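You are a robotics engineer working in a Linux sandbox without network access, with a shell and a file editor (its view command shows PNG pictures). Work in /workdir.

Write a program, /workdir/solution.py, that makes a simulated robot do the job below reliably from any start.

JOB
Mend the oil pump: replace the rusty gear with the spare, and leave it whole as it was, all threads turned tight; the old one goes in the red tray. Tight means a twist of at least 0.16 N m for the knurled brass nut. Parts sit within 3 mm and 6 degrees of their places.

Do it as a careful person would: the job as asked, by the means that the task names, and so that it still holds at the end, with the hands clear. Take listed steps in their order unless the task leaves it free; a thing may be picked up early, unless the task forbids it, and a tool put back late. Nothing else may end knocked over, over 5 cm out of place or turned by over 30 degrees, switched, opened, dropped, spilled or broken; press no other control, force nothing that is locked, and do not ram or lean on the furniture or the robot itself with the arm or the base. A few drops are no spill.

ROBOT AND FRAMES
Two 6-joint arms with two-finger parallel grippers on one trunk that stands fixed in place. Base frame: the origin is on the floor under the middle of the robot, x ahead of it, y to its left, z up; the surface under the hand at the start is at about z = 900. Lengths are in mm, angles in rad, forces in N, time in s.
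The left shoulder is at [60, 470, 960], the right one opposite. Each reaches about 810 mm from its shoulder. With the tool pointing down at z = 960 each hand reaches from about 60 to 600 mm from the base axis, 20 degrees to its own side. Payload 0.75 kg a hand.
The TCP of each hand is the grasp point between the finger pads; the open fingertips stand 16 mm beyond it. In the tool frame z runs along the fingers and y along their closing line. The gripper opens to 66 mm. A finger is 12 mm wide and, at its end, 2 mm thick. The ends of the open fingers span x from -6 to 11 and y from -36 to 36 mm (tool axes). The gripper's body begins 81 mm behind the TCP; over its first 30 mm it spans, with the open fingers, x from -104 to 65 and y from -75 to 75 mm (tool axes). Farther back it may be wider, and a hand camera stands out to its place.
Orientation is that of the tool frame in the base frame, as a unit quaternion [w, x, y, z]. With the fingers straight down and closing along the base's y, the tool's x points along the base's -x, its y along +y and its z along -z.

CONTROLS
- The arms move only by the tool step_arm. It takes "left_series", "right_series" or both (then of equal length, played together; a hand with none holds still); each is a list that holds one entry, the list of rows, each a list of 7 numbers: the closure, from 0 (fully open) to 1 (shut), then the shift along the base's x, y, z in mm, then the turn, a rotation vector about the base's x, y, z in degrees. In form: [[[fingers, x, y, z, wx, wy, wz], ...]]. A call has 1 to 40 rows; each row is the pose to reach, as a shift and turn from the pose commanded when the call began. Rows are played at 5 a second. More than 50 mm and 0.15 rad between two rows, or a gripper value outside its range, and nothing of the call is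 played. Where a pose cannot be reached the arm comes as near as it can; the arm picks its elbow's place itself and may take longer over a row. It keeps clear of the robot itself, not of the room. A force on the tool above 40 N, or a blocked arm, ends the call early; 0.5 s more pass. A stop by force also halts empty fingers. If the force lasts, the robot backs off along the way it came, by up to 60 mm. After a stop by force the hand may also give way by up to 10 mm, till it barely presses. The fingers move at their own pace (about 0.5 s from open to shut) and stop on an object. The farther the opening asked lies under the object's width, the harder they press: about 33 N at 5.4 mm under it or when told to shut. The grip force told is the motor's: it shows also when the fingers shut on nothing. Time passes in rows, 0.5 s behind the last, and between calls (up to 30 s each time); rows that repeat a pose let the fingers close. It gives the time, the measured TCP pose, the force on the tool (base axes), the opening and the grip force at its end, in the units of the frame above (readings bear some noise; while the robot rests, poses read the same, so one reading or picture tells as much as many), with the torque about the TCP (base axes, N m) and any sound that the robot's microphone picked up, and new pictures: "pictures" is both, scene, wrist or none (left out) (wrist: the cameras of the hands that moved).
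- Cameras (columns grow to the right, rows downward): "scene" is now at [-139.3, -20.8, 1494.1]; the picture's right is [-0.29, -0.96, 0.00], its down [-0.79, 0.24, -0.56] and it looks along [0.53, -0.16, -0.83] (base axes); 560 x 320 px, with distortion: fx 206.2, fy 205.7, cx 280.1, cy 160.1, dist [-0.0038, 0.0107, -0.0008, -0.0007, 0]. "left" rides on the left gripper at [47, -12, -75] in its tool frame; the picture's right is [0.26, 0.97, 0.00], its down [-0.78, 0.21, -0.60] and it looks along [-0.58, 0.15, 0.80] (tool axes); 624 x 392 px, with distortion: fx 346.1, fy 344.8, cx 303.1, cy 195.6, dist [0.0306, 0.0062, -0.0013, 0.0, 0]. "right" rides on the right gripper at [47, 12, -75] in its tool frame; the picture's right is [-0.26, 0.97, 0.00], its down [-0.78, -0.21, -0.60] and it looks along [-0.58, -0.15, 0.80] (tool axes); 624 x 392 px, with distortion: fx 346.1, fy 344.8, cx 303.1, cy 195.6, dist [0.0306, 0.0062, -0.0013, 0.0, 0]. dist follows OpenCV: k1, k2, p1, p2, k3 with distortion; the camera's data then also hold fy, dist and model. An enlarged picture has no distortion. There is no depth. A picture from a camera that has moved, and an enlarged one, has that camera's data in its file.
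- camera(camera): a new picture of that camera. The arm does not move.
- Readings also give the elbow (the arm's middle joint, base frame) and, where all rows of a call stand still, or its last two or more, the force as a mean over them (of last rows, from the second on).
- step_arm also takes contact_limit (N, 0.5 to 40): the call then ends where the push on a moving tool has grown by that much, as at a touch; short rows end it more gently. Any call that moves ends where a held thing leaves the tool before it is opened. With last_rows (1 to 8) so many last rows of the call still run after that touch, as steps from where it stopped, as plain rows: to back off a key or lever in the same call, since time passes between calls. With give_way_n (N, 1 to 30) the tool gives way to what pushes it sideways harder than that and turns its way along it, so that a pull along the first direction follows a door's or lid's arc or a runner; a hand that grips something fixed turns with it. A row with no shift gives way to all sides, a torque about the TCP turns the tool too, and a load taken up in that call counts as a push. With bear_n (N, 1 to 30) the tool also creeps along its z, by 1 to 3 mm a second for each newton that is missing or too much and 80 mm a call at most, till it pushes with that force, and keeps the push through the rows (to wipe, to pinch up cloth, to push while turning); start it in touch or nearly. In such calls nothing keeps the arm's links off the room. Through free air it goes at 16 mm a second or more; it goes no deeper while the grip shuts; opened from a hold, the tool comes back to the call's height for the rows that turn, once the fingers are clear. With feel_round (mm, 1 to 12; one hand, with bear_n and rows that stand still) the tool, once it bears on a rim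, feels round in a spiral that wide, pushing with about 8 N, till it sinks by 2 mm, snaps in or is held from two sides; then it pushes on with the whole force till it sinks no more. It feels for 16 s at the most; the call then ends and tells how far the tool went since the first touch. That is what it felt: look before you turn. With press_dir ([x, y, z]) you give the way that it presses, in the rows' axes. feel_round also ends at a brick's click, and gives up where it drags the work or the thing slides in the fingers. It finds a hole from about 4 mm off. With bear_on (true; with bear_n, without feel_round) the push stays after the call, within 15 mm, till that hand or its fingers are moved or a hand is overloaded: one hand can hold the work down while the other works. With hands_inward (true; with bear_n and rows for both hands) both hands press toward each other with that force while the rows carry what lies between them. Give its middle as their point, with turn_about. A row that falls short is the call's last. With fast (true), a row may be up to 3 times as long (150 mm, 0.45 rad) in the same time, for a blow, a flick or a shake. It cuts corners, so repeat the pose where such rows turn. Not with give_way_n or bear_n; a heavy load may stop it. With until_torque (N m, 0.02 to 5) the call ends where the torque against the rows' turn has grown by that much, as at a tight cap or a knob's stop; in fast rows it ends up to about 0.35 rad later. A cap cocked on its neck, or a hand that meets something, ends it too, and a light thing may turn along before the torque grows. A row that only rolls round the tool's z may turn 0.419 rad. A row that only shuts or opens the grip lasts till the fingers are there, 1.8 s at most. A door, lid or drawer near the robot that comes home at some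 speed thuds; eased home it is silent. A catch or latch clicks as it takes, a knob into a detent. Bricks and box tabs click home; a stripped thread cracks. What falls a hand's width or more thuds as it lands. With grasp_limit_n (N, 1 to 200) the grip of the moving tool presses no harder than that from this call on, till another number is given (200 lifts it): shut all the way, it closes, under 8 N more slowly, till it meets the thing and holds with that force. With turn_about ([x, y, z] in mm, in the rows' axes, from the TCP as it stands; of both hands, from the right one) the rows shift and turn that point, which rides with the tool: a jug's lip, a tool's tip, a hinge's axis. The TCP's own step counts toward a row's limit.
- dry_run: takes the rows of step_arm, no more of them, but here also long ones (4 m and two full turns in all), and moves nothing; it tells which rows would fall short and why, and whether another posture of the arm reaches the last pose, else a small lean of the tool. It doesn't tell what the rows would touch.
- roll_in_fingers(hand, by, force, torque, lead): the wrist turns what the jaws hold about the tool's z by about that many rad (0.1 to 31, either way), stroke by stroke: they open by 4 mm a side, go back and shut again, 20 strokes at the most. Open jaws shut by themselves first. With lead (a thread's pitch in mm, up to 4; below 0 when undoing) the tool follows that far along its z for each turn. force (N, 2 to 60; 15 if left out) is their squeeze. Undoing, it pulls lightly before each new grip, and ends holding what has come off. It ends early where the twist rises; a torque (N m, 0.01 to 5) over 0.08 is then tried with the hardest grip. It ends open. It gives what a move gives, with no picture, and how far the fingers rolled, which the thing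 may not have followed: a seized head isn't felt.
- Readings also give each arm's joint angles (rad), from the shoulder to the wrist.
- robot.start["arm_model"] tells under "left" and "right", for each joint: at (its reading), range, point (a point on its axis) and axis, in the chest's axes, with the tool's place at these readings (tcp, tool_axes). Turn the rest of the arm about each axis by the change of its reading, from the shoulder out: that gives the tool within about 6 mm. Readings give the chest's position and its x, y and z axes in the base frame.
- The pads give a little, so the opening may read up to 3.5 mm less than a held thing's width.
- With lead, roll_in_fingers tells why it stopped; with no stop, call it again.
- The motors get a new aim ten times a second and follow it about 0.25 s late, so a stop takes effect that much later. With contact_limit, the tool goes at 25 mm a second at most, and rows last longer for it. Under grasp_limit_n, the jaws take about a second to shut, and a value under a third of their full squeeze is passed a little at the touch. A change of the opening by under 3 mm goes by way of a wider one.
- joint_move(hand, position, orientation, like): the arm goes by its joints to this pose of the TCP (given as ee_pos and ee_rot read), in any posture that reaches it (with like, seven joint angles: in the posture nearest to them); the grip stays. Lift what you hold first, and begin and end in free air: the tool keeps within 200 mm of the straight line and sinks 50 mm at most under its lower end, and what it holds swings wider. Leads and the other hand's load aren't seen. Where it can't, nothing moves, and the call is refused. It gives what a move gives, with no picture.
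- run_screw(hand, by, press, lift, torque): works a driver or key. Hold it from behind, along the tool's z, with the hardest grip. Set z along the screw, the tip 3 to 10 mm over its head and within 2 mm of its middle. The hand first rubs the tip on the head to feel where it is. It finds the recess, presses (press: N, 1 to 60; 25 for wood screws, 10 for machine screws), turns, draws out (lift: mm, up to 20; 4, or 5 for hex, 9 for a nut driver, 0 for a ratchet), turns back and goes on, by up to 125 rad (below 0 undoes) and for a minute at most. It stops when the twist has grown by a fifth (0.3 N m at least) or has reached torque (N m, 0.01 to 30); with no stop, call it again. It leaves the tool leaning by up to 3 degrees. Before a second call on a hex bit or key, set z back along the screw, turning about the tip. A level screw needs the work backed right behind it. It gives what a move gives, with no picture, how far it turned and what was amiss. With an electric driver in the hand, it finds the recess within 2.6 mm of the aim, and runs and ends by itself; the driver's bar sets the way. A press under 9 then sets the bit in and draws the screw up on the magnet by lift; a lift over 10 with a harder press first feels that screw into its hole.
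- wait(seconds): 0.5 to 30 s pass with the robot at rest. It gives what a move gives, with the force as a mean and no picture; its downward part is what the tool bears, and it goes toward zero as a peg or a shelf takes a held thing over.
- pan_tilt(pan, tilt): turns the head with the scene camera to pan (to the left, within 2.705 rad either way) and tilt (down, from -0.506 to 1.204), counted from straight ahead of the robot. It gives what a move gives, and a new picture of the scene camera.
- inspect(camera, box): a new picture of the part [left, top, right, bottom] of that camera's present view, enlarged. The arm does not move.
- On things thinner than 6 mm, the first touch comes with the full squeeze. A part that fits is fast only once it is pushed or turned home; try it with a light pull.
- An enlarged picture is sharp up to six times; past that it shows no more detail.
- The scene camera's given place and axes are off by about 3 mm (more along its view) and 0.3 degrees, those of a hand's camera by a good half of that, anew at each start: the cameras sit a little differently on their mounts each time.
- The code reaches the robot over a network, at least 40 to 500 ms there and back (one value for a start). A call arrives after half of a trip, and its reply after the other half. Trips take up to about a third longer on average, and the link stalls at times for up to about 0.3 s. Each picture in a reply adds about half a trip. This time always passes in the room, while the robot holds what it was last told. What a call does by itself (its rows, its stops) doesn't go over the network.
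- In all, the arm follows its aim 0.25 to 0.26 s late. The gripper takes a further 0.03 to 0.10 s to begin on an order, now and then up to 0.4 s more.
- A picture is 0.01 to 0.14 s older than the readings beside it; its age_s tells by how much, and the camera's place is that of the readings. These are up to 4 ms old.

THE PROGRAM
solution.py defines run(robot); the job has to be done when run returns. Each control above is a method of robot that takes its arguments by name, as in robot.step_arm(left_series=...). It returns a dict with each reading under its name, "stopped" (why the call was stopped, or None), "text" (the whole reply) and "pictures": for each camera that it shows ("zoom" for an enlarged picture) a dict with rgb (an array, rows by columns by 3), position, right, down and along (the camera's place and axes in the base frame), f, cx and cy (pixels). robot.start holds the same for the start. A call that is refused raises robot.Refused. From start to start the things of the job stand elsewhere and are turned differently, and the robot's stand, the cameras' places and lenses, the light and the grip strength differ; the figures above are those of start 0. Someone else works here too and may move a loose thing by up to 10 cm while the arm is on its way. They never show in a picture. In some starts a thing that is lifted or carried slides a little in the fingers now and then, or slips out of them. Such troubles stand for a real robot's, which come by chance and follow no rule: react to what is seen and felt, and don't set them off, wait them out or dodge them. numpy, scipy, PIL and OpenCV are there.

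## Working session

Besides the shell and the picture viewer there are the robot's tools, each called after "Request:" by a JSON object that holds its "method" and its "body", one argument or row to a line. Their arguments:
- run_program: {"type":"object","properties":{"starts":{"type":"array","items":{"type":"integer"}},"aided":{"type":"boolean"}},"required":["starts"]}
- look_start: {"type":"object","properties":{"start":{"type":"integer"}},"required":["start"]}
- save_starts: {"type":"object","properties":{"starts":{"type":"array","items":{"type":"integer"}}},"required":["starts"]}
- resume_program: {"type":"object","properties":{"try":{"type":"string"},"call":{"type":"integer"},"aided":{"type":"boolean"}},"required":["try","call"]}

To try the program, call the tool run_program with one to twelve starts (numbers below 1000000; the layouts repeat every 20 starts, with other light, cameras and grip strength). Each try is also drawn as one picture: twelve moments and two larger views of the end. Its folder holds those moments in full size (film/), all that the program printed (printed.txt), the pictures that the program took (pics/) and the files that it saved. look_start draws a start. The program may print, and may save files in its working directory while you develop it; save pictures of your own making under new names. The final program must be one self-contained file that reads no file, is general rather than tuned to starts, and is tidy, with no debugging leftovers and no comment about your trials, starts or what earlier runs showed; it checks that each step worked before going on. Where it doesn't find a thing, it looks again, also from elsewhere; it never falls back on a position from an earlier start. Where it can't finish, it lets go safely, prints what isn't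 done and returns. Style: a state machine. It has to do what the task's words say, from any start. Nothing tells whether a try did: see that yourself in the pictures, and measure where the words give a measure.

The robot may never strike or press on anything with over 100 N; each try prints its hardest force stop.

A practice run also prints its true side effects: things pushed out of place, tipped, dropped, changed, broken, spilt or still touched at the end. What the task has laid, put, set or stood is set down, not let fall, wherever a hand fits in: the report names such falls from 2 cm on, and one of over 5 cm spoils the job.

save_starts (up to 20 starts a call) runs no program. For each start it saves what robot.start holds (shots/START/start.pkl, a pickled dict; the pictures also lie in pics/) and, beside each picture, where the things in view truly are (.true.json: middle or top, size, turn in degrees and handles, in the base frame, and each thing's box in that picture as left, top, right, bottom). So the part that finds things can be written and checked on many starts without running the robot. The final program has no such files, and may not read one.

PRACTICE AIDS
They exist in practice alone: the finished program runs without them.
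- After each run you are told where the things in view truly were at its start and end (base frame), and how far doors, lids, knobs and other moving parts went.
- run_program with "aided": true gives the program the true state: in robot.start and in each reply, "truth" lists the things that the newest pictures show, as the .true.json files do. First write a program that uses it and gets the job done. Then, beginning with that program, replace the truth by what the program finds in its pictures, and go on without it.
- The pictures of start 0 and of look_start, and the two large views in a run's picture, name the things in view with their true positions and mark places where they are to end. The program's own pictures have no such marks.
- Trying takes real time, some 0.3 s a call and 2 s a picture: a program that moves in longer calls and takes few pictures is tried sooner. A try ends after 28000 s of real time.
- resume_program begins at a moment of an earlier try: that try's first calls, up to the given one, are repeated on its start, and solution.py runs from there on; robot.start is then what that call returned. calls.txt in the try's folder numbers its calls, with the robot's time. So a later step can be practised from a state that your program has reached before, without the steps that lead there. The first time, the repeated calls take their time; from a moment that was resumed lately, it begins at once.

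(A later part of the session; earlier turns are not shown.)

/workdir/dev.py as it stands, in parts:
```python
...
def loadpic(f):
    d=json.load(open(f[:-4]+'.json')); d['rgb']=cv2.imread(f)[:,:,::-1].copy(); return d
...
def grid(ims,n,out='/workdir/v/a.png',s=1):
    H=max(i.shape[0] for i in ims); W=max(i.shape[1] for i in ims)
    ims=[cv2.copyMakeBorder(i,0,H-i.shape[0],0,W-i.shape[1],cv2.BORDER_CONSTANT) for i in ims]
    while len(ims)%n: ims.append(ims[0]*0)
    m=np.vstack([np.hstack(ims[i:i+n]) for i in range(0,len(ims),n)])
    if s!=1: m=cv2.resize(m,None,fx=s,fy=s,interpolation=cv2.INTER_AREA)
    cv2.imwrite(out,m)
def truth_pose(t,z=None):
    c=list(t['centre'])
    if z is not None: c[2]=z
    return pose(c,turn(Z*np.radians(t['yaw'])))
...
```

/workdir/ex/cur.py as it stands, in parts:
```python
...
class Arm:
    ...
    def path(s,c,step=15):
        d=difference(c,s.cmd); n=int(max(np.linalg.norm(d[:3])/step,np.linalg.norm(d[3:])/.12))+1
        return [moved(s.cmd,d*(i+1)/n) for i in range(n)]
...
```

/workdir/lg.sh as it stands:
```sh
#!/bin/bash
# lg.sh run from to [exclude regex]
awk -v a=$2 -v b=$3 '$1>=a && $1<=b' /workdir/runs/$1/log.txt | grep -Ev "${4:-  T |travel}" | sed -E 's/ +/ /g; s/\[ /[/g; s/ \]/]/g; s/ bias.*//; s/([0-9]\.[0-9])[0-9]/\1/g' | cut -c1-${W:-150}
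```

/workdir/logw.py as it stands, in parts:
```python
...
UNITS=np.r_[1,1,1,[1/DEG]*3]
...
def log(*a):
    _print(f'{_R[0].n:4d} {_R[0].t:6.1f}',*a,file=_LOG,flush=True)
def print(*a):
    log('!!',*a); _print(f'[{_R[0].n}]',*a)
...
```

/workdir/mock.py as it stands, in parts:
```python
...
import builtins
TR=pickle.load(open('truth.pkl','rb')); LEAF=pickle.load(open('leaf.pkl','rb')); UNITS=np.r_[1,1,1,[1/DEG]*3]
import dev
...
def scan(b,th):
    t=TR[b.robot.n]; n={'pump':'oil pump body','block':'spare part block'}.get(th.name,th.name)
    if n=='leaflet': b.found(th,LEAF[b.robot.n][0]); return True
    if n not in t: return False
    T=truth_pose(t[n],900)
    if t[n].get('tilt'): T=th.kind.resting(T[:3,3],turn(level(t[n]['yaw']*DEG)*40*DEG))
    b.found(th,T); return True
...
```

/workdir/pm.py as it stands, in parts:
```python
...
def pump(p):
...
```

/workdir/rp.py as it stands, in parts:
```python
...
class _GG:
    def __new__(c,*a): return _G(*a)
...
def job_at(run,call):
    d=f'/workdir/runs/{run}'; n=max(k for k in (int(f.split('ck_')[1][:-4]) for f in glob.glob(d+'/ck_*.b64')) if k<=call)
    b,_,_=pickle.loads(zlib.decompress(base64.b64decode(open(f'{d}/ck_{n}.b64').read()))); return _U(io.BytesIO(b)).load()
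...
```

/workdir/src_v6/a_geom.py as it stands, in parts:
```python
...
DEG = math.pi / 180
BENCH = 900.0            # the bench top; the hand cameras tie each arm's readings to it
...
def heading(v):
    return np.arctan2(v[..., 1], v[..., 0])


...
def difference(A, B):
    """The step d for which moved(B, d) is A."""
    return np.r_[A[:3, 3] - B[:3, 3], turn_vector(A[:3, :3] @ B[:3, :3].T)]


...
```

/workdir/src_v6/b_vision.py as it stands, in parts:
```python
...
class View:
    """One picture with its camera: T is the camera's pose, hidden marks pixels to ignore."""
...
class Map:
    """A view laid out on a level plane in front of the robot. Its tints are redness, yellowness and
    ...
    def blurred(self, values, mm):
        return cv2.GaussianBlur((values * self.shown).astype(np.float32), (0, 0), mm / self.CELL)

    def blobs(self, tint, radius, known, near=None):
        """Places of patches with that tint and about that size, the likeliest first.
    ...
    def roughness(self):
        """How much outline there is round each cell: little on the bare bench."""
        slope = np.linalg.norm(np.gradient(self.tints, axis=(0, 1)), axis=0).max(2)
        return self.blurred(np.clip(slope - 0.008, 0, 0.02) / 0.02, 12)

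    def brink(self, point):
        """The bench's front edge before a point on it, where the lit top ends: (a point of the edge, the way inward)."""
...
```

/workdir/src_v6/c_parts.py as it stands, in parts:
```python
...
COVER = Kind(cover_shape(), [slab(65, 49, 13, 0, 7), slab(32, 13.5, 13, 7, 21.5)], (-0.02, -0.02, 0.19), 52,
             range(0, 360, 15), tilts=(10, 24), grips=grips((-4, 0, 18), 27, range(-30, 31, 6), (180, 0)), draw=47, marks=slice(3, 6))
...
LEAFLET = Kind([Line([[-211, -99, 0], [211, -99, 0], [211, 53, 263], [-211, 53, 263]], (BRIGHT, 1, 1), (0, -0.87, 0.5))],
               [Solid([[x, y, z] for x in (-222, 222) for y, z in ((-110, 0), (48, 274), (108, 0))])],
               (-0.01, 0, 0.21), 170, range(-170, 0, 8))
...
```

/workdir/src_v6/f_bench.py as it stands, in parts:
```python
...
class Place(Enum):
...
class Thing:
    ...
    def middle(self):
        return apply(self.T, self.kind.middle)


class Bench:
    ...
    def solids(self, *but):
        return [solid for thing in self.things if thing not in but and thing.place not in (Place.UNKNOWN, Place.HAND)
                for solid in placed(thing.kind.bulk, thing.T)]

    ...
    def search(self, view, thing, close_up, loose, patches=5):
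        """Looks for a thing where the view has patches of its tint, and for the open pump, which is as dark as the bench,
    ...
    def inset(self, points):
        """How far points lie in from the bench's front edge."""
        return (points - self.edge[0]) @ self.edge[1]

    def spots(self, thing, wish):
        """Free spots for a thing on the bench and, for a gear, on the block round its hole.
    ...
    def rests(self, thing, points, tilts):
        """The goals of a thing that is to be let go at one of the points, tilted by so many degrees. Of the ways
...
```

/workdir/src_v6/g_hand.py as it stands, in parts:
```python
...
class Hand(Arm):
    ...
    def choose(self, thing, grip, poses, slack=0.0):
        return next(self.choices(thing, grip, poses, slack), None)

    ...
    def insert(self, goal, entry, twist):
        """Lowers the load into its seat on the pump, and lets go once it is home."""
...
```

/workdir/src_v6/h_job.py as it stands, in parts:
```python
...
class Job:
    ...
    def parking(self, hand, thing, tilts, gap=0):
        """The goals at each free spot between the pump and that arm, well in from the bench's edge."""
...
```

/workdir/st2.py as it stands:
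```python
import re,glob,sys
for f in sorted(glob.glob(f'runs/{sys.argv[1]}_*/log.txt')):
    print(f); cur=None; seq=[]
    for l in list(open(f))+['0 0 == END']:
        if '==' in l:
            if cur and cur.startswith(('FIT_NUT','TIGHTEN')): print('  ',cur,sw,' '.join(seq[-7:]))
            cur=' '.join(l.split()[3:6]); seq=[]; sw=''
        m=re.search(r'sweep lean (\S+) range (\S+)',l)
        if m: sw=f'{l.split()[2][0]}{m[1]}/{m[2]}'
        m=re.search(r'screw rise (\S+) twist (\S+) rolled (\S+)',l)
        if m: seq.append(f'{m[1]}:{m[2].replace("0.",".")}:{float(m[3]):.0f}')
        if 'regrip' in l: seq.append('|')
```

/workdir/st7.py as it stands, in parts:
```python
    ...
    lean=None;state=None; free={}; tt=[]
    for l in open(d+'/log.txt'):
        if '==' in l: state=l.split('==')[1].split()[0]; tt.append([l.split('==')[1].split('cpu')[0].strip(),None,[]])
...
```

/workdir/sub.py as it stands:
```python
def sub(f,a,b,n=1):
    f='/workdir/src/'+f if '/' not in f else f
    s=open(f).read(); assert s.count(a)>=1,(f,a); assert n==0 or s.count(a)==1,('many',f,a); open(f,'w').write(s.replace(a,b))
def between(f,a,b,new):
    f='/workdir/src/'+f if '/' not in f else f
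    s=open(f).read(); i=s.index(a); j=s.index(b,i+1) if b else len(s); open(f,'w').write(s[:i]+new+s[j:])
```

```bash
cd /workdir; cat > t21.py <<'E'
from rp import *
import itertools
def ground(job,run):
    d=f'runs/{run}'; n=sorted(int(f.split('ck_')[1][:-4]) for f in glob.glob(d+'/ck_*.b64'))[1]
    _,(rough,shown),_=pickle.loads(zlib.decompress(base64.b64decode(open(f'{d}/ck_{n}.b64').read())))
    g=Map.__new__(Map); x,y=np.meshgrid(np.arange(120,800,Map.CELL),np.arange(-800,700,Map.CELL),indexing='ij')
    g.points=np.dstack([x,y,np.full(x.shape,BENCH)]); g.shown=shown; g.roughness=lambda: rough.astype(np.float32)/255; job.bench.ground=g
if __name__=='__main__':
    run='021_start67'
    job=job_at(run,485); ground(job,run); b=job.bench; h=job.hands[0]
    print('edge',b.edge,'leaflet',b.leaflet.T[:3,3],heading(b.leaflet.T[:3,0])/DEG, b.leaflet.place)
    print([n.T[:3,3] for n in b.nuts])
    b.cover.place=Place.HAND
    grip=[g for g in COVER.grips if g.lean==6]
    def wish(points):
        out = np.linalg.norm(points - h.chain.shoulder, axis=1)
        return np.linalg.norm(points - b.pump.T[:3, 3], axis=1) + 2 * np.abs(out - out.clip(280, 440)) - b.inset(points).clip(0, 110)
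    for s in itertools.islice(b.spots(b.cover,wish),0,70):
        r=b.rests(b.cover,[s],(0,))
        print(s,round(b.inset(s)),[(len(r(g)),h.choose(b.cover,g,r(g)) is not None) for g in grip])
    ro=b.ground.roughness(); cv2.imwrite('v/a.png',cv2.resize((ro[::-1,::-1]*255).astype(np.uint8),None,fx=2,fy=2))
E
python t21.py
```

```text
edge (array([ 327.34, -113.83,  900.  ]), array([0.99, 0.1 , 0.  ])) leaflet [ 595.5  -472.51  900.  ] -92.63398510487882 Place.LOOSE
[array([ 440.14, -251.12,  900.19]), array([ 461.98, -290.65,  900.16]), array([ 420.29, -290.52,  900.15]), array([ 459.51, -339.55,  900.09])]
[ 470. -760.  900.] 74 [(0, False), (0, False)]
[ 470. -770.  900.] 73 [(0, False), (0, False)]
[ 470. -780.  900.] 72 [(4, True), (4, True)]
[ 480. -760.  900.] 84 [(2, True), (2, True)]
[ 480. -780.  900.] 82 [(10, True), (10, True)]
[ 480. -770.  900.] 83 [(4, True), (4, True)]
[ 470. -790.  900.] 71 [(4, True), (4, True)]
[ 490. -760.  900.] 94 [(4, True), (4, True)]
[ 480. -790.  900.] 81 [(10, True), (10, True)]
[ 490. -790.  900.] 91 [(24, True), (24, True)]
[ 500. -760.  900.] 104 [(2, False), (2, False)]
[ 490. -780.  900.] 92 [(18, True), (18, True)]
[ 490. -770.  900.] 93 [(6, True), (6, True)]
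[ 470. -800.  900.] 70 [(4, True), (4, True)]
[ 510. -760.  900.] 114 [(2, False), (2, False)]
[ 480. -800.  900.] 80 [(8, True), (8, True)]
[ 500. -790.  900.] 101 [(24, True), (24, True)]
[ 500. -770.  900.] 103 [(6, True), (6, True)]
[ 490. -800.  900.] 90 [(24, True), (24, True)]
[ 500. -780.  900.] 102 [(16, True), (16, True)]
[ 500. -800.  900.] 100 [(24, True), (24, True)]
[ 520. -760.  900.] 124 [(2, False), (2, False)]
[ 510. -770.  900.] 113 [(6, True), (6, True)]
[ 510. -800.  900.] 110 [(24, True), (24, True)]
[ 510. -790.  900.] 111 [(24, True), (24, True)]
[370. 190. 900.] 74 [(0, False), (0, False)]
[ 510. -780.  900.] 112 [(16, True), (16, True)]
[380. 210. 900.] 86 [(0, False), (0, False)]
[370. 200. 900.] 75 [(0, False), (0, False)]
[370. 210. 900.] 76 [(2, False), (2, False)]
[380. 200. 900.] 85 [(0, False), (0, False)]
[ 530. -760.  900.] 134 [(2, False), (2, False)]
[390. 220. 900.] 97 [(0, False), (0, False)]
[ 520. -770.  900.] 123 [(6, True), (6, True)]
[ 520. -780.  900.] 122 [(16, True), (16, True)]
[ 520. -800.  900.] 120 [(24, True), (24, True)]
[ 520. -790.  900.] 121 [(24, True), (24, True)]
[380. 220. 900.] 87 [(4, False), (4, False)]
[ 540. -760.  900.] 144 [(2, False), (2, False)]
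[ 530. -770.  900.] 133 [(6, False), (6, False)]
[370. 220. 900.] 77 [(6, False), (6, False)]
[390. 230. 900.] 98 [(4, False), (4, False)]
[ 530. -780.  900.] 132 [(14, True), (14, True)]
[360. 220. 900.] 67 [(2, False), (2, False)]
[ 530. -790.  900.] 131 [(24, True), (24, True)]
[ 550. -760.  900.] 154 [(2, False), (2, False)]
[ 530. -800.  900.] 130 [(24, False), (24, True)]
[ 540. -770.  900.] 143 [(4, False), (4, False)]
[380. 230. 900.] 88 [(8, False), (8, False)]
[ 540. -780.  900.] 142 [(14, False), (14, True)]
[370. 230. 900.] 78 [(6, False), (6, False)]
[ 540. -790.  900.] 141 [(24, False), (24, True)]
[390. 240. 900.] 99 [(6, False), (6, False)]
[ 560. -760.  900.] 164 [(2, False), (2, False)]
[ 550. -770.  900.] 153 [(4, False), (4, False)]
[360. 230. 900.] 68 [(2, False), (2, False)]
[ 540. -800.  900.] 140 [(24, False), (24, False)]
[ 550. -780.  900.] 152 [(14, False), (14, False)]
[380. 240. 900.] 89 [(10, False), (10, False)]
[ 550. -790.  900.] 151 [(24, False), (24, False)]
[ 570. -760.  900.] 174 [(2, False), (2, False)]
[ 560. -770.  900.] 163 [(4, False), (4, False)]
[370. 240. 900.] 79 [(6, False), (6, False)]
[ 550. -800.  900.] 150 [(24, False), (24, False)]
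[390. 250. 900.] 100 [(8, False), (8, False)]
[360. 240. 900.] 69 [(4, False), (4, False)]
[ 560. -780.  900.] 162 [(14, False), (14, False)]
[400. 250. 900.] 110 [(4, False), (4, False)]
[ 560. -790.  900.] 161 [(24, False), (24, False)]
[ 580. -760.  900.] 184 [(0, False), (0, False)]
```

```bash
cd /workdir; cat > t22.py <<'E'
from rp import *
for d in sorted(glob.glob('runs/01[89]_*')+glob.glob('runs/02[01]_*')):
    run=d[5:]; job=job_at(run,40); b=job.bench; p,n=b.edge
    print(run,round(heading(n)/DEG),[round(p[0]-(y-p[1])*n[1]/n[0]) for y in (-450,-100,200)],end=' | ')
    if d.endswith(('0','2','4','6','8')): print()
E
python t22.py; ls runs/021_start67/pics | head -5; python - <<'E'
import sys; sys.path.insert(0,'/workdir')
from dev import *
import glob
f=sorted(glob.glob('/workdir/runs/021_start67/pics/*scene.png')); print(f[:3])
v=View(loadpic(f[1] if '000' in f[0] else f[0])); m=Map(v,900)
im=np.clip((m.tints[...,2]+.15)/.3,0,1)[::-1,::-1]*255
cv2.imwrite('/workdir/v/a.png',cv2.resize(im.astype(np.uint8),None,fx=2,fy=2))
E
```

```text
018_start20 0 [273, 273, 273] | 
018_start21 0 [325, 325, 325] | 018_start23 0 [223, 223, 223] | 018_start24 0 [275, 275, 275] | 
018_start25 2 [244, 232, 222] | 018_start26 2 [287, 275, 264] | 
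018_start27 0 [326, 326, 326] | 018_start29 2 [328, 316, 306] | 018_start30 0 [221, 221, 221] | 
018_start35 0 [273, 273, 273] | 018_start36 -2 [306, 318, 329] | 
018_start37 0 [269, 269, 269] | 019_start22 0 [275, 275, 275] | 
019_start28 0 [218, 218, 218] | 
019_start31 0 [270, 270, 270] | 019_start32 0 [273, 273, 273] | 
019_start33 0 [272, 272, 272] | 019_start34 0 [227, 227, 227] | 
019_start38 0 [279, 279, 279] | 
019_start39 4 [341, 316, 295] | 019_start40 0 [277, 277, 277] | 
019_start45 2 [232, 220, 209] | 019_start50 0 [226, 226, 226] | 
019_start55 0 [272, 272, 272] | 020_start41 0 [323, 323, 323] | 020_start42 0 [278, 278, 278] | 
020_start43 0 [224, 224, 224] | 020_start44 0 [274, 274, 274] | 
020_start46 0 [274, 274, 274] | 
020_start47 0 [322, 322, 322] | 020_start48 6 [262, 225, 194] | 
020_start49 0 [326, 326, 326] | 020_start51 0 [272, 272, 272] | 020_start52 0 [268, 268, 268] | 
020_start53 0 [273, 273, 273] | 020_start56 0 [319, 319, 319] | 
021_start57 0 [275, 275, 275] | 021_start58 0 [272, 272, 272] | 
021_start59 0 [326, 326, 326] | 021_start60 0 [277, 277, 277] | 
021_start61 0 [311, 311, 311] | 021_start62 0 [273, 273, 273] | 
021_start63 0 [220, 220, 220] | 021_start64 0 [274, 274, 274] | 
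021_start65 0 [218, 218, 218] | 021_start66 0 [274, 274, 274] | 
021_start67 6 [363, 326, 294] | 021_start68 2 [237, 225, 215] | 
000_left.json
000_left.png
000_right.json
000_right.png
000_scene.json
['/workdir/runs/021_start67/pics/000_scene.png', '/workdir/runs/021_start67/pics/006_scene.png']
```

View /workdir/v/a.png

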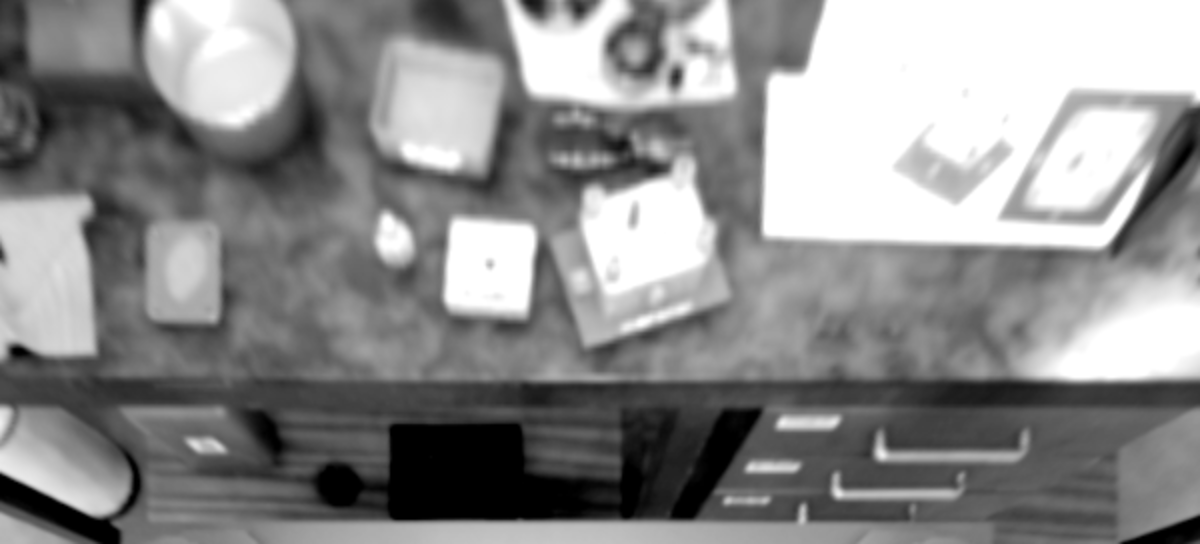

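```bash
cd /workdir; cat > e5.py <<'E'
from sub import *
between('b_vision.py','    def brink(self, point):',None,'''    def brink(self, point):
        """The bench's front edge before a point on it: (a point of the edge, the way inward). It runs along
        the straight lines that the bench's front shows, at the first of them where the light drops."""
        out, side = np.meshgrid(np.arange(60, 300, self.CELL), np.arange(-500, 600, 5.0), indexing="ij")

        def drops(inward):
            at = point - out[..., None] * inward + side[..., None] * np.cross(Z, inward)
            cell = ((at - self.points[0, 0]) / self.CELL).astype(np.float32)
            light = cv2.remap(self.tints[..., 2], cell[..., 1], cell[..., 0], cv2.INTER_LINEAR, borderMode=cv2.BORDER_REPLICATE)
            return np.median(light[:-4] - light[4:], 1)

        inward = max(map(level, np.arange(-20, 21) * DEG), key=lambda inward: (drops(inward) ** 2).sum())
        drop = drops(inward)
        first = (drop > min(0.012, drop.max() / 2)).argmax()
        return point - out[first + 2 + drop[first:first + 6].argmax(), 0] * inward, inward
''')
E
python e5.py; cat > t23.py <<'E'
from rp import *
TR=pickle.load(open('truth.pkl','rb'))
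for d in sorted(glob.glob('runs/01[1-9]_*')+glob.glob('runs/02[01]_*')):
    fs=[f for f in sorted(glob.glob(d+'/pics/*scene.png')) if '000_' not in f]
    if not fs or not os.path.exists(d+'/log.txt') or '== SURVEY' not in open(d+'/log.txt').read(200): continue
    n=int(d.split('start')[1])%20; v=View(loadpic(fs[0])); m=Map(v,900)
    p,i=m.brink(np.array([*truth_pose(TR[n]['oil pump body'],900)[:2,3],900.]))
    print(d[5:].replace('start',''),round(heading(i)/DEG),round(p[0]),end=' | ')
E
python t23.py
```

```text
013_2 0 276 | 014_2 0 274 | 015_0 0 272 | 015_1 0 316 | 015_3 0 227 | 015_4 0 272 | 015_5 0 226 | 015_6 0 269 | 016_11 0 278 | 016_12 0 274 | 016_13 0 268 | 016_14 0 221 | 016_18 1 271 | 016_19 0 328 | 016_2 0 276 | 016_7 0 323 | 016_8 0 226 | 016_9 0 328 | 018_20 0 276 | 018_21 0 328 | 018_23 0 224 | 018_24 0 275 | 018_25 0 229 | 018_26 0 272 | 018_27 0 328 | 018_29 0 318 | 018_30 0 222 | 018_35 0 274 | 018_36 0 324 | 018_37 0 272 | 019_22 0 274 | 019_28 0 218 | 019_31 0 270 | 019_32 0 274 | 019_33 0 274 | 019_34 0 228 | 019_38 0 281 | 019_39 0 318 | 019_40 0 279 | 019_45 0 216 | 019_50 0 226 | 019_55 0 274 | 020_41 0 323 | 020_42 0 281 | 020_43 0 224 | 020_44 0 278 | 020_46 0 276 | 020_47 0 323 | 020_48 0 226 | 020_49 0 325 | 020_51 0 276 | 020_52 0 268 | 020_53 0 274 | 020_56 0 321 | 021_57 0 278 | 021_58 0 271 | 021_59 0 328 | 021_60 0 279 | 021_61 0 313 | 021_62 0 276 | 021_63 0 220 | 021_64 0 275 | 021_65 0 219 | 021_66 0 274 | 021_67 0 323 | 021_68 0 228 | 
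```

```bash
cd /workdir; cat > t24.py <<'E'
from t21 import *
import re
for d in sorted(glob.glob('runs/01[89]_*')+glob.glob('runs/02[01]_*')):
    run=d[5:]; L=open(d+'/log.txt').read(); n=int(re.search(r'(\d+) +\S+ == LIFT_COVER',L)[1]); lean=int(re.search(r'picks cover lean (\S+)',L)[1])
    job=job_at(run,n); b=job.bench
    if b.pump.T[0,3]<415: continue
    ground(job,run); h=job.hands[0]; b.cover.place=Place.HAND; g=[g for g in COVER.grips if g.lean==lean][0]
    x=min((221,271,321),key=lambda x:abs(x-b.edge[0][0])); out=[]
    for dx in (0,8,16):
        b.edge=np.array([x+dx,0,900.]),X
        r=next((r for r in itertools.islice(job.parking(h,b.cover,(0,)),200) if h.choose(b.cover,g,r(g)) is not None),None)
        out.append(r and r(g)[0][:2,3].round())
    print(run,x,b.leaflet.T[:2,3].round(),*out,flush=True)
E
timeout 550 python t24.py
```

```text
018_start20 271 [ 576. -452.] [ 370. -350.] [ 370. -350.] [ 380. -370.]
018_start21 321 [ 598. -461.] [ 420. -420.] [ 420. -420.] [ 420. -420.]
018_start27 321 [ 600. -480.] [ 410. -370.] [ 410. -370.] [ 420. -390.]
018_start29 321 [ 602. -496.] [ 420. -430.] [ 420. -430.] [ 420. -430.]
018_start35 271 [ 563. -465.] [ 370. -380.] [ 370. -380.] [ 370. -380.]
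018_start37 271 [ 562. -472.] [ 360. -380.] [ 380. -410.] [ 380. -410.]
019_start22 271 [ 555. -456.] [ 360. -400.] [ 360. -400.] [ 370. -420.]
019_start31 271 [ 546. -441.] [ 350. -350.] [ 370. -370.] [ 370. -370.]
019_start38 271 [ 584. -481.] [ 390. -320.] [ 390. -320.] [ 390. -320.]
019_start39 321 [ 593. -458.] [ 400. -440.] [ 410. -460.] [ 410. -460.]
019_start40 271 [ 577. -452.] [ 380. -350.] [ 380. -350.] [ 380. -350.]
020_start41 321 [ 594. -463.] [ 410. -390.] [ 410. -390.] [ 410. -390.]
020_start42 271 [ 558. -450.] [ 360. -360.] [ 370. -380.] [ 370. -380.]
020_start47 321 [ 599. -470.] [ 410. -360.] [ 410. -360.] [ 420. -380.]
020_start49 321 [ 614. -514.] [ 420. -420.] [ 420. -420.] [ 420. -420.]
020_start51 271 [ 553. -441.] [ 360. -350.] [ 360. -350.] [ 370. -370.]Traceback (most recent call last):
  File "/workdir/t24.py", line 13, in <module>
    print(run,x,b.leaflet.T[:2,3].round(),*out,flush=True)
                ~~~~~~~~~~~^^^^^^
TypeError: 'NoneType' object is not subscriptable
```

```bash
cd /workdir; cat > t25.py <<'E'
from rp import *
for d in sorted(glob.glob('runs/01[89]_*')+glob.glob('runs/02[01]_*')):
    run=d[5:]; job=job_at(run,40); b=job.bench
    m=[t.name for t in (b.leaflet,b.tray,b.block,b.spare) if t.place is Place.UNKNOWN]
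    if m: print(run,m)
E
python t25.py; grep -h "identify leaflet" runs/01[89]_*/log.txt runs/02[01]_*/log.txt -H | sed -E 's/ +/ /g; s/runs.//; s/.log.txt//; s/identify leaflet//' | cut -c1-90
```

```text
018_start36 ['leaflet']
020_start56 ['leaflet']
018_start20: 7 10.9  at [ 562. -430. 1037.]: 148 0.92 [ 574.57 -452.25 1036.5 ] 0
018_start21: 7 10.3  at [ 565. -408. 1037.]: 152 0.92 [ 597.34 -460.59 1037.24] 0
018_start23: 7 11.2  at [ 450. -428. 1037.]: 168 0.75 [ 497.33 -523.3 1037.64] 1
018_start24: 7 11.7  at [ 588. -355. 1037.]: 147 0.96 [ 578.85 -338.93 1036.19] 0
018_start25: 7 10.3  at [ 508. -398. 1037.]: 109 0.54 [ 518.46 -430.45 1037.36] 0
018_start25: 8 10.3  at [ 670. 698. 1037.]: 63 0.35 [ 648.9 603.53 1036.99] 0
018_start26: 7 10.2  at [ 542. -400. 1037.]: 151 0.95 [ 559.24 -430.28 1036.55] 0
018_start27: 7 11.2  at [ 525. -378. 1037.]: 139 0.77 [ 599.39 -479.53 1040.39] 1
018_start29: 7 11.4  at [ 520. -390. 1037.]: 119 0.76 [ 601.12 -496.08 1033.85] 0
018_start30: 7 11.1  at [ 462. -435. 1037.]: 145 0.79 [ 495.47 -509.58 1035.66] 0
018_start35: 7 11.7  at [ 542. -425. 1037.]: 123 0.78 [ 562.36 -464.94 1039.26] 0
018_start36: 7 10.2  at [ 798. -470. 1037.]: 56 0.30 [ 639.62 -357.67 1037.43] 1
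018_start36: 8 10.2  at [ 798. 698. 1037.]: 51 0.28 [ 665.66 609.92 1036.46] 0
018_start37: 7 11.7  at [ 555. -458. 1037.]: 159 0.83 [ 560.66 -472.07 1040.63] 1
019_start22: 7 11.8  at [ 528. -402. 1037.]: 171 0.87 [ 554.49 -455.93 1037.31] 0
019_start28: 7 8.1  at [ 480. -455. 1037.]: 176 0.88 [ 508.55 -522.37 1034.75] 0
019_start31: 7 10.2  at [ 490. -358. 1037.]: 141 0.89 [ 544.93 -441.12 1038.22] 0
019_start32: 7 9.6  at [ 545. -458. 1037.]: 101 0.60 [ 569.33 -493.78 1038.47] 2
019_start33: 7 10.7  at [ 555. -355. 1037.]: 179 0.97 [ 560.5 -372.31 1039.01] 0
019_start34: 7 8.4  at [ 468. -442. 1037.]: 144 0.75 [ 499.13 -513.14 1033.76] 1
019_start38: 7 11.2  at [ 518. -392. 1037.]: 130 0.83 [ 583.47 -480.81 1039.94] 1
019_start39: 7 10.4  at [ 570. -425. 1037.]: 155 0.93 [ 592.32 -458.2 1034.88] 0
019_start40: 7 10.0  at [ 555. -412. 1037.]: 149 0.89 [ 575.96 -452.16 1035.8 ] 0
019_start45: 7 10.7  at [ 480. -365. 1037.]: 146 0.87 [ 500.48 -417.13 1038.04] 0
019_start50: 7 8.8  at [ 460. -430. 1037.]: 143 0.85 [ 501.09 -513.16 1035.04] 0
019_start55: 7 10.2  at [ 512. -390. 1037.]: 148 0.81 [ 561.8 -465.36 1039.97] 1
020_start41: 7 9.1  at [ 578. -428. 1037.]: 150 0.93 [ 592.76 -462.6 1035.21] 0
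020_start42: 7 11.4  at [ 498. -362. 1037.]: 155 0.86 [ 557.46 -449.93 1039.31] 0
020_start43: 7 8.8  at [ 445. -435. 1037.]: 139 0.71 [ 493.65 -528.79 1039.66] 1
020_start44: 7 10.3  at [ 562. -308. 1037.]: 180 0.96 [ 577.51 -338.32 1033.72] 0
020_start46: 7 10.9  at [ 555. -400. 1037.]: 180 0.96 [ 564.81 -426.53 1034.12] 0
020_start47: 7 9.0  at [ 582. -442. 1037.]: 158 0.85 [ 597.83 -469.82 1033.11] 0
020_start48: 7 9.5  at [ 462. -425. 1037.]: 152 0.87 [ 517.91 -517.91 1035.23] 0
020_start49: 7 8.8  at [ 798. -520. 1037.]: 58 0.31 [ 626.25 -499.86 1036.79] 0
020_start49: 8 8.8  at [ 542. -408. 1037.]: 119 0.66 [ 613.09 -513.98 1036.01] 1
020_start51: 7 10.4  at [ 540. -398. 1037.]: 192 0.88 [ 551.9 -440.7 1032.58] 0
020_start52: 7 11.7  at [ 540. -438. 1037.]: 169 0.82 [ 555.12 -478.32 1034.88] 1
020_start53: 7 11.4  at [ 540. -320. 1037.]: 199 0.96 [ 562.85 -360.62 1037.09] 0
020_start56: 7 11.0  at [ 798. -478. 1037.]: 52 0.33 [ 629.6 -352.82 1036.27] 0
020_start56: 8 11.0  at [ 798. 698. 1037.]: 54 0.34 [ 684.87 609.81 1037.8 ] 1
020_start56: 9 11.0  at [ 120. 698. 1037.]: 39 0.29 [ 160.92 705.97 1036.77] 0
021_start57: 7 10.6  at [ 555. -432. 1037.]: 173 0.84 [ 566.35 -464.3 1037.96] 0
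021_start58: 7 10.2  at [ 570. -460. 1037.]: 149 0.80 [ 576.15 -476.2 1033.7 ] 0
021_start59: 7 11.0  at [ 535. -378. 1037.]: 147 0.94 [ 601.89 -462.11 1038.41] 0
021_start60: 7 9.3  at [ 562. -422. 1037.]: 159 0.90 [ 573.86 -453.47 1038.84] 0
021_start61: 7 10.4  at [ 570. -428. 1037.]: 197 0.96 [ 581.3 -466.99 1038.1 ] 0
021_start62: 7 10.3  at [ 545. -410. 1037.]: 175 0.85 [ 560.1 -447.96 1033.08] 0
021_start63: 7 10.0  at [ 452. -442. 1037.]: 144 0.73 [ 490.91 -525.81 1034.43] 0
021_start64: 7 10.1  at [ 585. -332. 1037.]: 174 0.96 [ 576.23 -342.17 1035.88] 0
021_start65: 7 10.2  at [ 485. -372. 1037.]: 177 0.84 [ 505.27 -416.64 1033.04] 0
021_start66: 7 10.6  at [ 545. -390. 1037.]: 190 0.95 [ 560.92 -425.76 1039.02] 0
021_start67: 7 10.5  at [ 530. -380. 1037.]: 145 0.85 [ 594.51 -472.46 1039.07] 0
021_start68: 7 10.8  at [ 485. -450. 1037.]: 182 0.80 [ 518.97 -526.12 1042.65] 1
```

```bash
cd /workdir; python - <<'E'
from dev import *
ims=[]
for r in ('020_start56','018_start36','020_start49'):
    f=[f for f in sorted(glob.glob(f'runs/{r}/pics/*scene.png')) if '000_' not in f][0]
    v=View(loadpic(f)); ims.append(cv2.imread(f)); m=Map(v,1037.)
    off = np.minimum(m.tints - LEAFLET.tint, [1, 1, 0.03]); like = np.exp(-(off ** 2).sum(2) / (2 * 0.06 ** 2))
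    ims.append(cv2.cvtColor((like*m.shown*255).astype(np.uint8)[::-1,::-1],cv2.COLOR_GRAY2BGR))
grid(ims,2)
E
```

```text
(no output)
```

View /workdir/v/a.png

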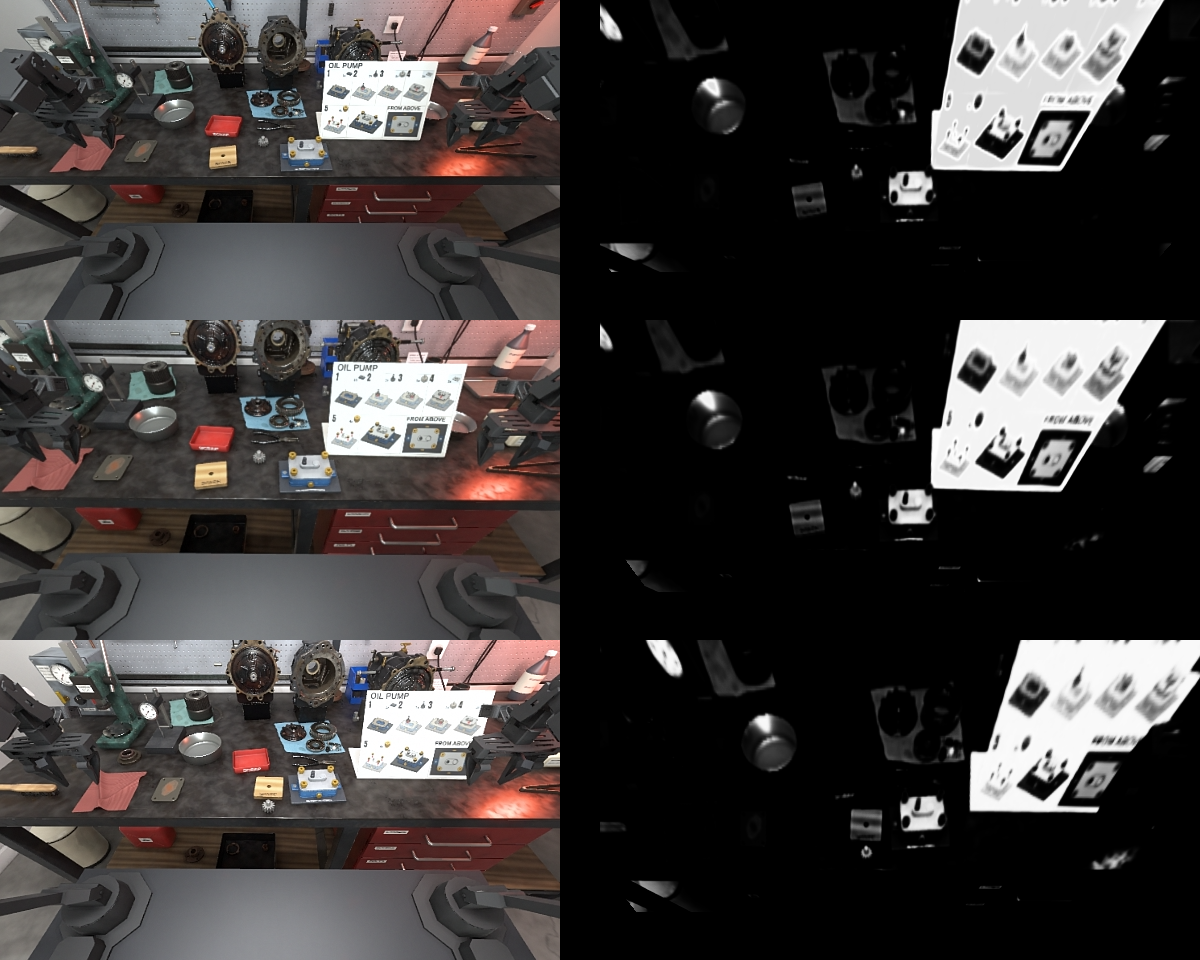

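```bash
cd /workdir; cat > e6.py <<'E'
from sub import *
sub('b_vision.py','(0, 0), mm / self.CELL)','(0, 0), mm / self.CELL, borderType=cv2.BORDER_CONSTANT)')
E
python e6.py; cat > t26.py <<'E'
from rp import *
ds=sorted(glob.glob('runs/01[89]_*')+glob.glob('runs/02[01]_*'))[int(sys.argv[1])::2]
for d in ds:
    run=d[5:]; job=job_at(run,40); b=job.bench; old=b.leaflet.T; b.leaflet.T=None; b.leaflet.place=Place.UNKNOWN
    for t in (b.tray,b.block,b.spare): t.place=Place.UNKNOWN
    f=[f for f in sorted(glob.glob(d+'/pics/*scene.png')) if '000_' not in f][0]; v=View(loadpic(f))
    pts=Map(v,BENCH+LEAFLET.middle[2]).blobs(LEAFLET.tint,LEAFLET.radius,b.solids())
    ok=b.search(v,b.leaflet,lambda p:v,(1,.5))
    print(run,pts[0][:2].round(),len(pts),ok and b.leaflet.T[:2,3].round(),ok and old is not None and (difference(b.leaflet.T,old)*UNITS)[[0,1,5]].round(),flush=True)
E
(python t26.py 0 > v/o0.txt &); python t26.py 1; sleep 5; cat v/o0.txt
```

```text
018_start21 [ 650. -482.] 3 [ 598. -459.] [ 0.  1. -0.]
018_start24 [ 632. -388.] 1 [ 580. -338.] [ 1.  1. -0.]
018_start26 [ 632. -478.] 3 [ 560. -429.] [-0.  2. -0.]
018_start29 [ 655. -520.] 2 [ 600. -493.] [-2.  3.  0.]
018_start35 [ 638. -508.] 3 [ 565. -464.] [ 1.  1. -0.]
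018_start37 [ 638. -545.] 3 [ 565. -473.] [ 3. -1. -1.]
019_start28 [ 640. -558.] 3 [ 508. -520.] [-2.  3.  0.]
019_start32 [ 630. -538.] 3 [ 567. -484.] [-3. 10.  5.]
019_start34 [ 648. -562.] 3 [ 498. -498.] [-2. 15. -0.]
019_start39 [ 642. -500.] 3 [ 592. -456.] [-2.  2. -0.]
019_start45 [ 640. -478.] 2 [ 503. -416.] [ 1.  1. -0.]
019_start55 [ 642. -495.] 2 [ 565. -463.] [2. 2. 0.]
020_start42 [ 645. -488.] 2 [ 561. -450.] [ 2.  0. -1.]
020_start44 [ 645. -362.] 1 [ 575. -336.] [-4.  2.  0.]
020_start47 [ 638. -502.] 3 [ 596. -467.] [-3.  3.  0.]
020_start49 [ 658. -525.] 2 [ 613. -504.] [-2. 10. -2.]
020_start52 [ 632. -512.] 2 [ 555. -439.] [-1. 39.  1.]
020_start56 [ 648. -405.] 2 [ 618. -378.] False
021_start58 [ 632. -525.] 3 [ 575. -473.] [-3.  3.  0.]
021_start60 [ 638. -492.] 3 [ 576. -453.] [ 2.  0. -0.]
021_start62 [ 635. -478.] 2 [ 558. -446.] [-3.  2.  0.]
021_start64 [ 642. -372.] 1 [ 577. -341.] [-0.  2. -0.]
021_start66 [ 638. -468.] 3 [ 564. -426.] [ 2.  0. -0.]
021_start68 [ 645. -552.] 3 [ 529. -532.] [ 9. -5. -2.]
018_start20 [ 638. -498.] 3 [ 575. -451.] [-0.  2.  0.]
018_start23 [ 652. -555.] 2 [ 499. -504.] [ 1. 20.  1.]
018_start25 [ 628. -490.] 3 [ 520. -427.] [1. 4. 1.]
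018_start27 [ 648. -518.] 3 [ 606. -481.] [ 6. -1. -1.]
018_start30 [ 650. -560.] 3 [ 495. -508.] [-1.  2.  0.]
018_start36 [ 648. -400.] 2 [ 618. -379.] False
019_start22 [ 638. -492.] 2 [ 556. -455.] [ 0.  1. -0.]
019_start31 [ 650. -482.] 2 [ 546. -440.] [ 1.  1. -0.]
019_start33 [ 638. -415.] 1 [ 564. -373.] [ 3. -0. -1.]
019_start38 [ 645. -515.] 3 [ 589. -478.] [5. 3. 2.]
019_start40 [ 640. -482.] 2 [ 576. -450.] [-1.  2.  0.]
019_start50 [ 648. -550.] 2 [ 500. -510.] [-2.  3.  0.]
020_start41 [ 645. -488.] 2 [ 592. -460.] [-1.  2.  0.]
020_start43 [ 650. -570.] 3 [ 499. -521.] [ 4.  8. -2.]
020_start46 [ 635. -462.] 3 [ 564. -425.] [-2.  2.  0.]
020_start48 [ 650. -542.] 2 [ 518. -516.] [-1.  2.  0.]
020_start51 [ 638. -460.] 2 [ 550. -438.] [-3.  3.  0.]
020_start53 [ 640. -392.] 1 [ 564. -360.] [ 0.  1. -0.]
021_start57 [ 642. -502.] 3 [ 567. -463.] [-0.  1. -0.]
021_start59 [ 645. -502.] 3 [ 604. -461.] [ 2.  1. -0.]
021_start61 [ 650. -498.] 2 [ 583. -466.] [ 1.  1. -0.]
021_start63 [ 652. -572.] 3 [ 492. -497.] [ 0. 28.  0.]
021_start65 [ 655. -540.] 2 [ 505. -394.] [-2. 23.  0.]
021_start67 [ 650. -498.] 2 [ 598. -472.] [ 2.  1. -0.]
```

```bash
cd /workdir; W=170 ./lg.sh 021_start66 680 760 "screw|regrip|creep|took|travel|  T " | head -90; python st2.py 021 2>&1 | tail -14
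```

```text
 680 1129.3 watch cover 196 0.6 slid 196 0.6 [0.0 0.3 0.1 0.0 0.1 0.2]
 683 1138.2 watch cover 183 0.6 slid 187 0.6 [-0.0 0.1 0.0 0.0 -0.2 0.3]
 683 1138.2 line_up [4.8 1.7 -12.8 -0.4 0.3 -0.0]
 684 1141.7 settle [2.5 0.6 3.2] [0.3 -0.1 -0.2]
 685 1144.4 settle [0.8 0.5 8.3] [0.8 -0.7 -0.0]
 686 1147.1 settle [-1.2 -1.3 1.4] [0.1 0.0 0.1]
 687 1149.8 settle [0.9 0.6 0.4] [0.3 -0.1 -0.0]
 688 1149.8 watch cover 183 0.6 slid 186 0.6 [-0.0 0.0 0.0 0.0 -0.0 0.]
 688 1149.8 line_up [0.9 0.6 0.5 0.2 -0.0 -0.0]
 689 1153.1 settle [-0.5 -0.7 0.8] [-0.1 0.1 -0.0]
 690 1155.8 settle [0.1 1.3 1.5] [-0.0 -0.0 0.2]
 691 1158.5 settle [-0.8 -0.3 -0.3] [-0.1 0.1 -0.3]
 692 1161.2 settle [0.6 -0.6 0.5] [-0.1 -0.1 0.2]
 693 1161.2 watch cover 184 0.6 slid 183 0.6 [0. -0. 0.0 0.0 -0.0 0.0]
 693 1161.2 line_up [0.6 -0.6 0.5 -0.1 -0.0 0.3]
 694 1164.5 settle [1.4 0.5 -0.5] [0.2 -0.1 0.0]
 695 1167.2 settle [-0.2 -0.3 -0.5] [-0.1 0.1 -0.0]
 696 1168.0 probe 1018.2 gone 1.8 lag 1.1 push 2.8 [-0.3 -0.3]
 697 1169.0 probe 1015.8 gone 2.4 lag 1.1 push 3.3 [0.3 -0.1]
 698 1169.8 probe 1012.8 gone 3.0 lag 0.5 push 2.0 [0.0 0.0]
 699 1170.7 probe 1010.1 gone 2.7 lag 0.2 push 2.4 [-0.0 -0.2]
 700 1171.6 probe 1008.4 gone 1.7 lag 0.9 push 3.1 [-0.0 -0.1]
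 701 1172.5 probe 1005.3 gone 3.1 lag 0.2 push 2.3 [0.1 0.1]
 702 1173.4 probe 1003.2 gone 2.1 lag 0.5 push 2.0 [0.1 0.0]
 703 1174.3 probe 1002.5 gone 0.7 lag 2.2 push 1.7 [0.1 -0.2]
 704 1175.2 probe 1002.3 gone 0.2 lag 4.4 push 3.9 [0.0 -0.2]
 705 1176.1 probe 1002.0 gone 0.3 lag 6.5 push 4.5 [0.2 -0.0]
 705 1176.1 insert rests at 28.5
 706 1178.8 wriggle 0 [1.0 0.2 27.8] [-11.9 -14.8 -8.4]
 707 1181.4 wriggle 1 [2.1 0.3 28.8] [-12. -13.3 -7.6]
 708 1184.2 wriggle 2 [2. 0.6 28.2] [-12.7 -13.5 -7.5]
 709 1186.8 wriggle 3 [2.5 0.1 28.3] [-12.7 -13.6 -7.7]
 710 1189.7 wriggle 4 [3.1 -0.0 29.5] [-7.9 -8.4 -2.9]
 711 1192.4 wriggle 5 [2.6 0.5 28.4] [-12.2 -14.6 -7.7]
 711 1192.4 !! FIT_COVER: the cover catches 28 mm over its seat
 714 1196.0 == FIT_COVER cover cpu 63
 716 1197.5 watch cover 181 0.6 slid 182 0.6 [-0.0 0.0 0.0 0.0 -0.0 0.0]
 716 1197.5 line_up [0.9 0.8 0.3 0.8 -0.4 0.1]
 717 1200.8 settle [0.6 1.1 12.2] [0.8 -0.6 0.2]
 718 1203.5 settle [1.3 0.1 2.9] [0.5 -0.2 -0.1]
 719 1206.3 settle [0.0 0.0 0.9] [0.2 -0.0 -0.3]
 720 1206.3 watch cover 180 0.6 slid 180 0.6 [-0.0 -0.0 -0. 0.0 -0.0 0.0]
 720 1206.3 line_up [0.0 0.0 0.9 0.1 -0.0 -0.2]
 721 1207.8 probe 1018.2 gone 0.3 lag 1.1 push 3.4 [0.2 0.1]
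 722 1208.7 probe 1016.3 gone 1.9 lag 1.6 push 3.8 [-0.1 -0.1]
 723 1209.6 probe 1013.8 gone 2.5 lag 1.5 push 2.3 [0.0 0.3]
 724 1210.5 probe 1011.3 gone 2.5 lag 1.4 push 3.2 [-0.0 0.0]
 725 1211.3 probe 1008.3 gone 3.0 lag 0.8 push 2.7 [-0.0 -0.0]
 726 1212.2 probe 1006.7 gone 1.6 lag 1.6 push 2.2 [-0.2 -0.3]
 727 1213.1 probe 1004.4 gone 2.3 lag 1.7 push 1.7 [-0.3 -0.3]
 728 1214.0 probe 1002.5 gone 1.9 lag 2.2 push 2.6 [-0.3 -0.4]
 729 1214.9 probe 1002.2 gone 0.3 lag 4.3 push 3.6 [-0.1 -0.1]
 730 1215.8 probe 1002.1 gone 0.1 lag 6.6 push 4.6 [-0.0 -0.1]
 731 1216.6 probe 1000.2 gone 1.9 lag 7.1 push 1.5 [0.0 0.2]
 732 1217.5 probe 996.2 gone 4.0 lag 5.5 push 1.3 [-0.0 0.3]
 733 1218.4 probe 994.0 gone 2.2 lag 5.7 push 1.8 [0.2 0.5]
 734 1219.3 probe 991.9 gone 2.1 lag 6.0 push 1.5 [-0.1 0.1]
 735 1220.2 probe 987.9 gone 4.0 lag 4.4 push 0.4 [0.1 0.1]
 736 1221.1 probe 986.9 gone 1.0 lag 5.8 push 1.1 [0.0 -0.0]
 737 1222.0 probe 984.8 gone 2.1 lag 6.1 push 2.6 [0.0 0.0]
 738 1222.9 probe 982.0 gone 2.8 lag 5.7 push 1.2 [0.1 0.2]
 739 1223.8 probe 981.4 gone 0.6 lag 7.5 push 1.1 [-0.0 -0.3]
 740 1224.7 probe 979.1 gone 2.3 lag 7.6 push 1.3 [-0.2 -0.3]
 741 1225.6 probe 974.7 gone 4.4 lag 5.6 push -0.2 [0.1 0.1]
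 742 1226.5 probe 974.3 gone 0.4 lag 7.6 push -3.8 [0.3 0.3]
 743 1227.4 probe 974.1 gone 0.2 lag 9.8 push 4.6 [0. -0.2]
 744 1228.3 probe 974.0 gone 0.1 lag 12.1 push 8.5 [-0.1 -0.5]
 744 1228.3 insert rests at 0.4
 750 1235.0 gauge cover 204 0.7 [0.5 0.9 0.4 0.0 -0.0 -0.1]
 750 1235.0 cover at [0.7 1. 0. 0. 0. -0.2]
 750 1235.0 == FIT_NUT nut 1 cpu 65
 750 1235.0 right sweep lean 12 range 2.2
 753 1242.9 sight nut 1 63 0.8 [-0.7 0.0 2.5 -0.8 1.1 -0.0]
 753 1242.9 right picks nut 1 lean 12 roll 0.0 effort 28
 755 1244.9 sight nut 1 71 0.8 [-0.9 -0.2 0.7 -0.2 0.8 1.1]
 756 1248.1 settle [1.6 0.4 0.0] [0.0 -0.0 -0.1]
 757 1250.8 settle [0.2 -0.5 -0.7] [-0.2 0.2 -0.0]
 759 1251.9 watch nut 1 58 0.7 slid 58 0.7 [0.6 0.6 0.2 -0.0 0.4 -0.2]
   TIGHTEN nut 1 r12/2.28 | -0.07:.01:1 -0.14:.29:0
   TIGHTEN nut 2 r0/5.70 | -0.07:.32:0
   TIGHTEN nut 3 r0/5.70 | -0.07:.31:1
   TIGHTEN nut 4 r18/1.33 | -0.07:.31:0
runs/021_start67/log.txt
runs/021_start68/log.txt
   FIT_NUT nut 1 r0/5.70 0.71:.01:1 0.64:.00:1 0.57:-.00:1 0.50:-.01:1 0.43:.09:1 0.40:.12:1 0.37:.19:1
   FIT_NUT nut 2 r0/5.70 0.64:.05:0 0.57:.01:1 0.50:.05:1 0.43:-.04:1 0.39:.10:1 | 0.32:.21:1
   FIT_NUT nut 3 r0/5.70 0.68:.02:0 0.66:-.00:0 | 0.59:.03:1 0.52:-.01:1 0.45:-.01:1 0.38:.21:1
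   FIT_NUT nut 4 r0/5.70 0.71:.05:0 0.64:.03:0 0.57:.01:0 0.50:.07:0 0.47:.07:0 0.44:.01:1 0.37:.25:0
   TIGHTEN nut 1 r0/5.70 | -0.07:.24:0 -0.10:.28:1
   TIGHTEN nut 2 r0/5.70 -0.07:.21:2 -0.10:.05:3 -0.17:.17:6 | -0.24:.21:1 -0.27:.18:2 -0.30:.30:4
   TIGHTEN nut 3 r0/5.70 | -0.07:.27:1
   TIGHTEN nut 4 r0/5.70 | -0.07:.17:1 -0.10:.24:2 -0.13:.10:3 -0.16:.12:4 | -0.23:.12:0
```

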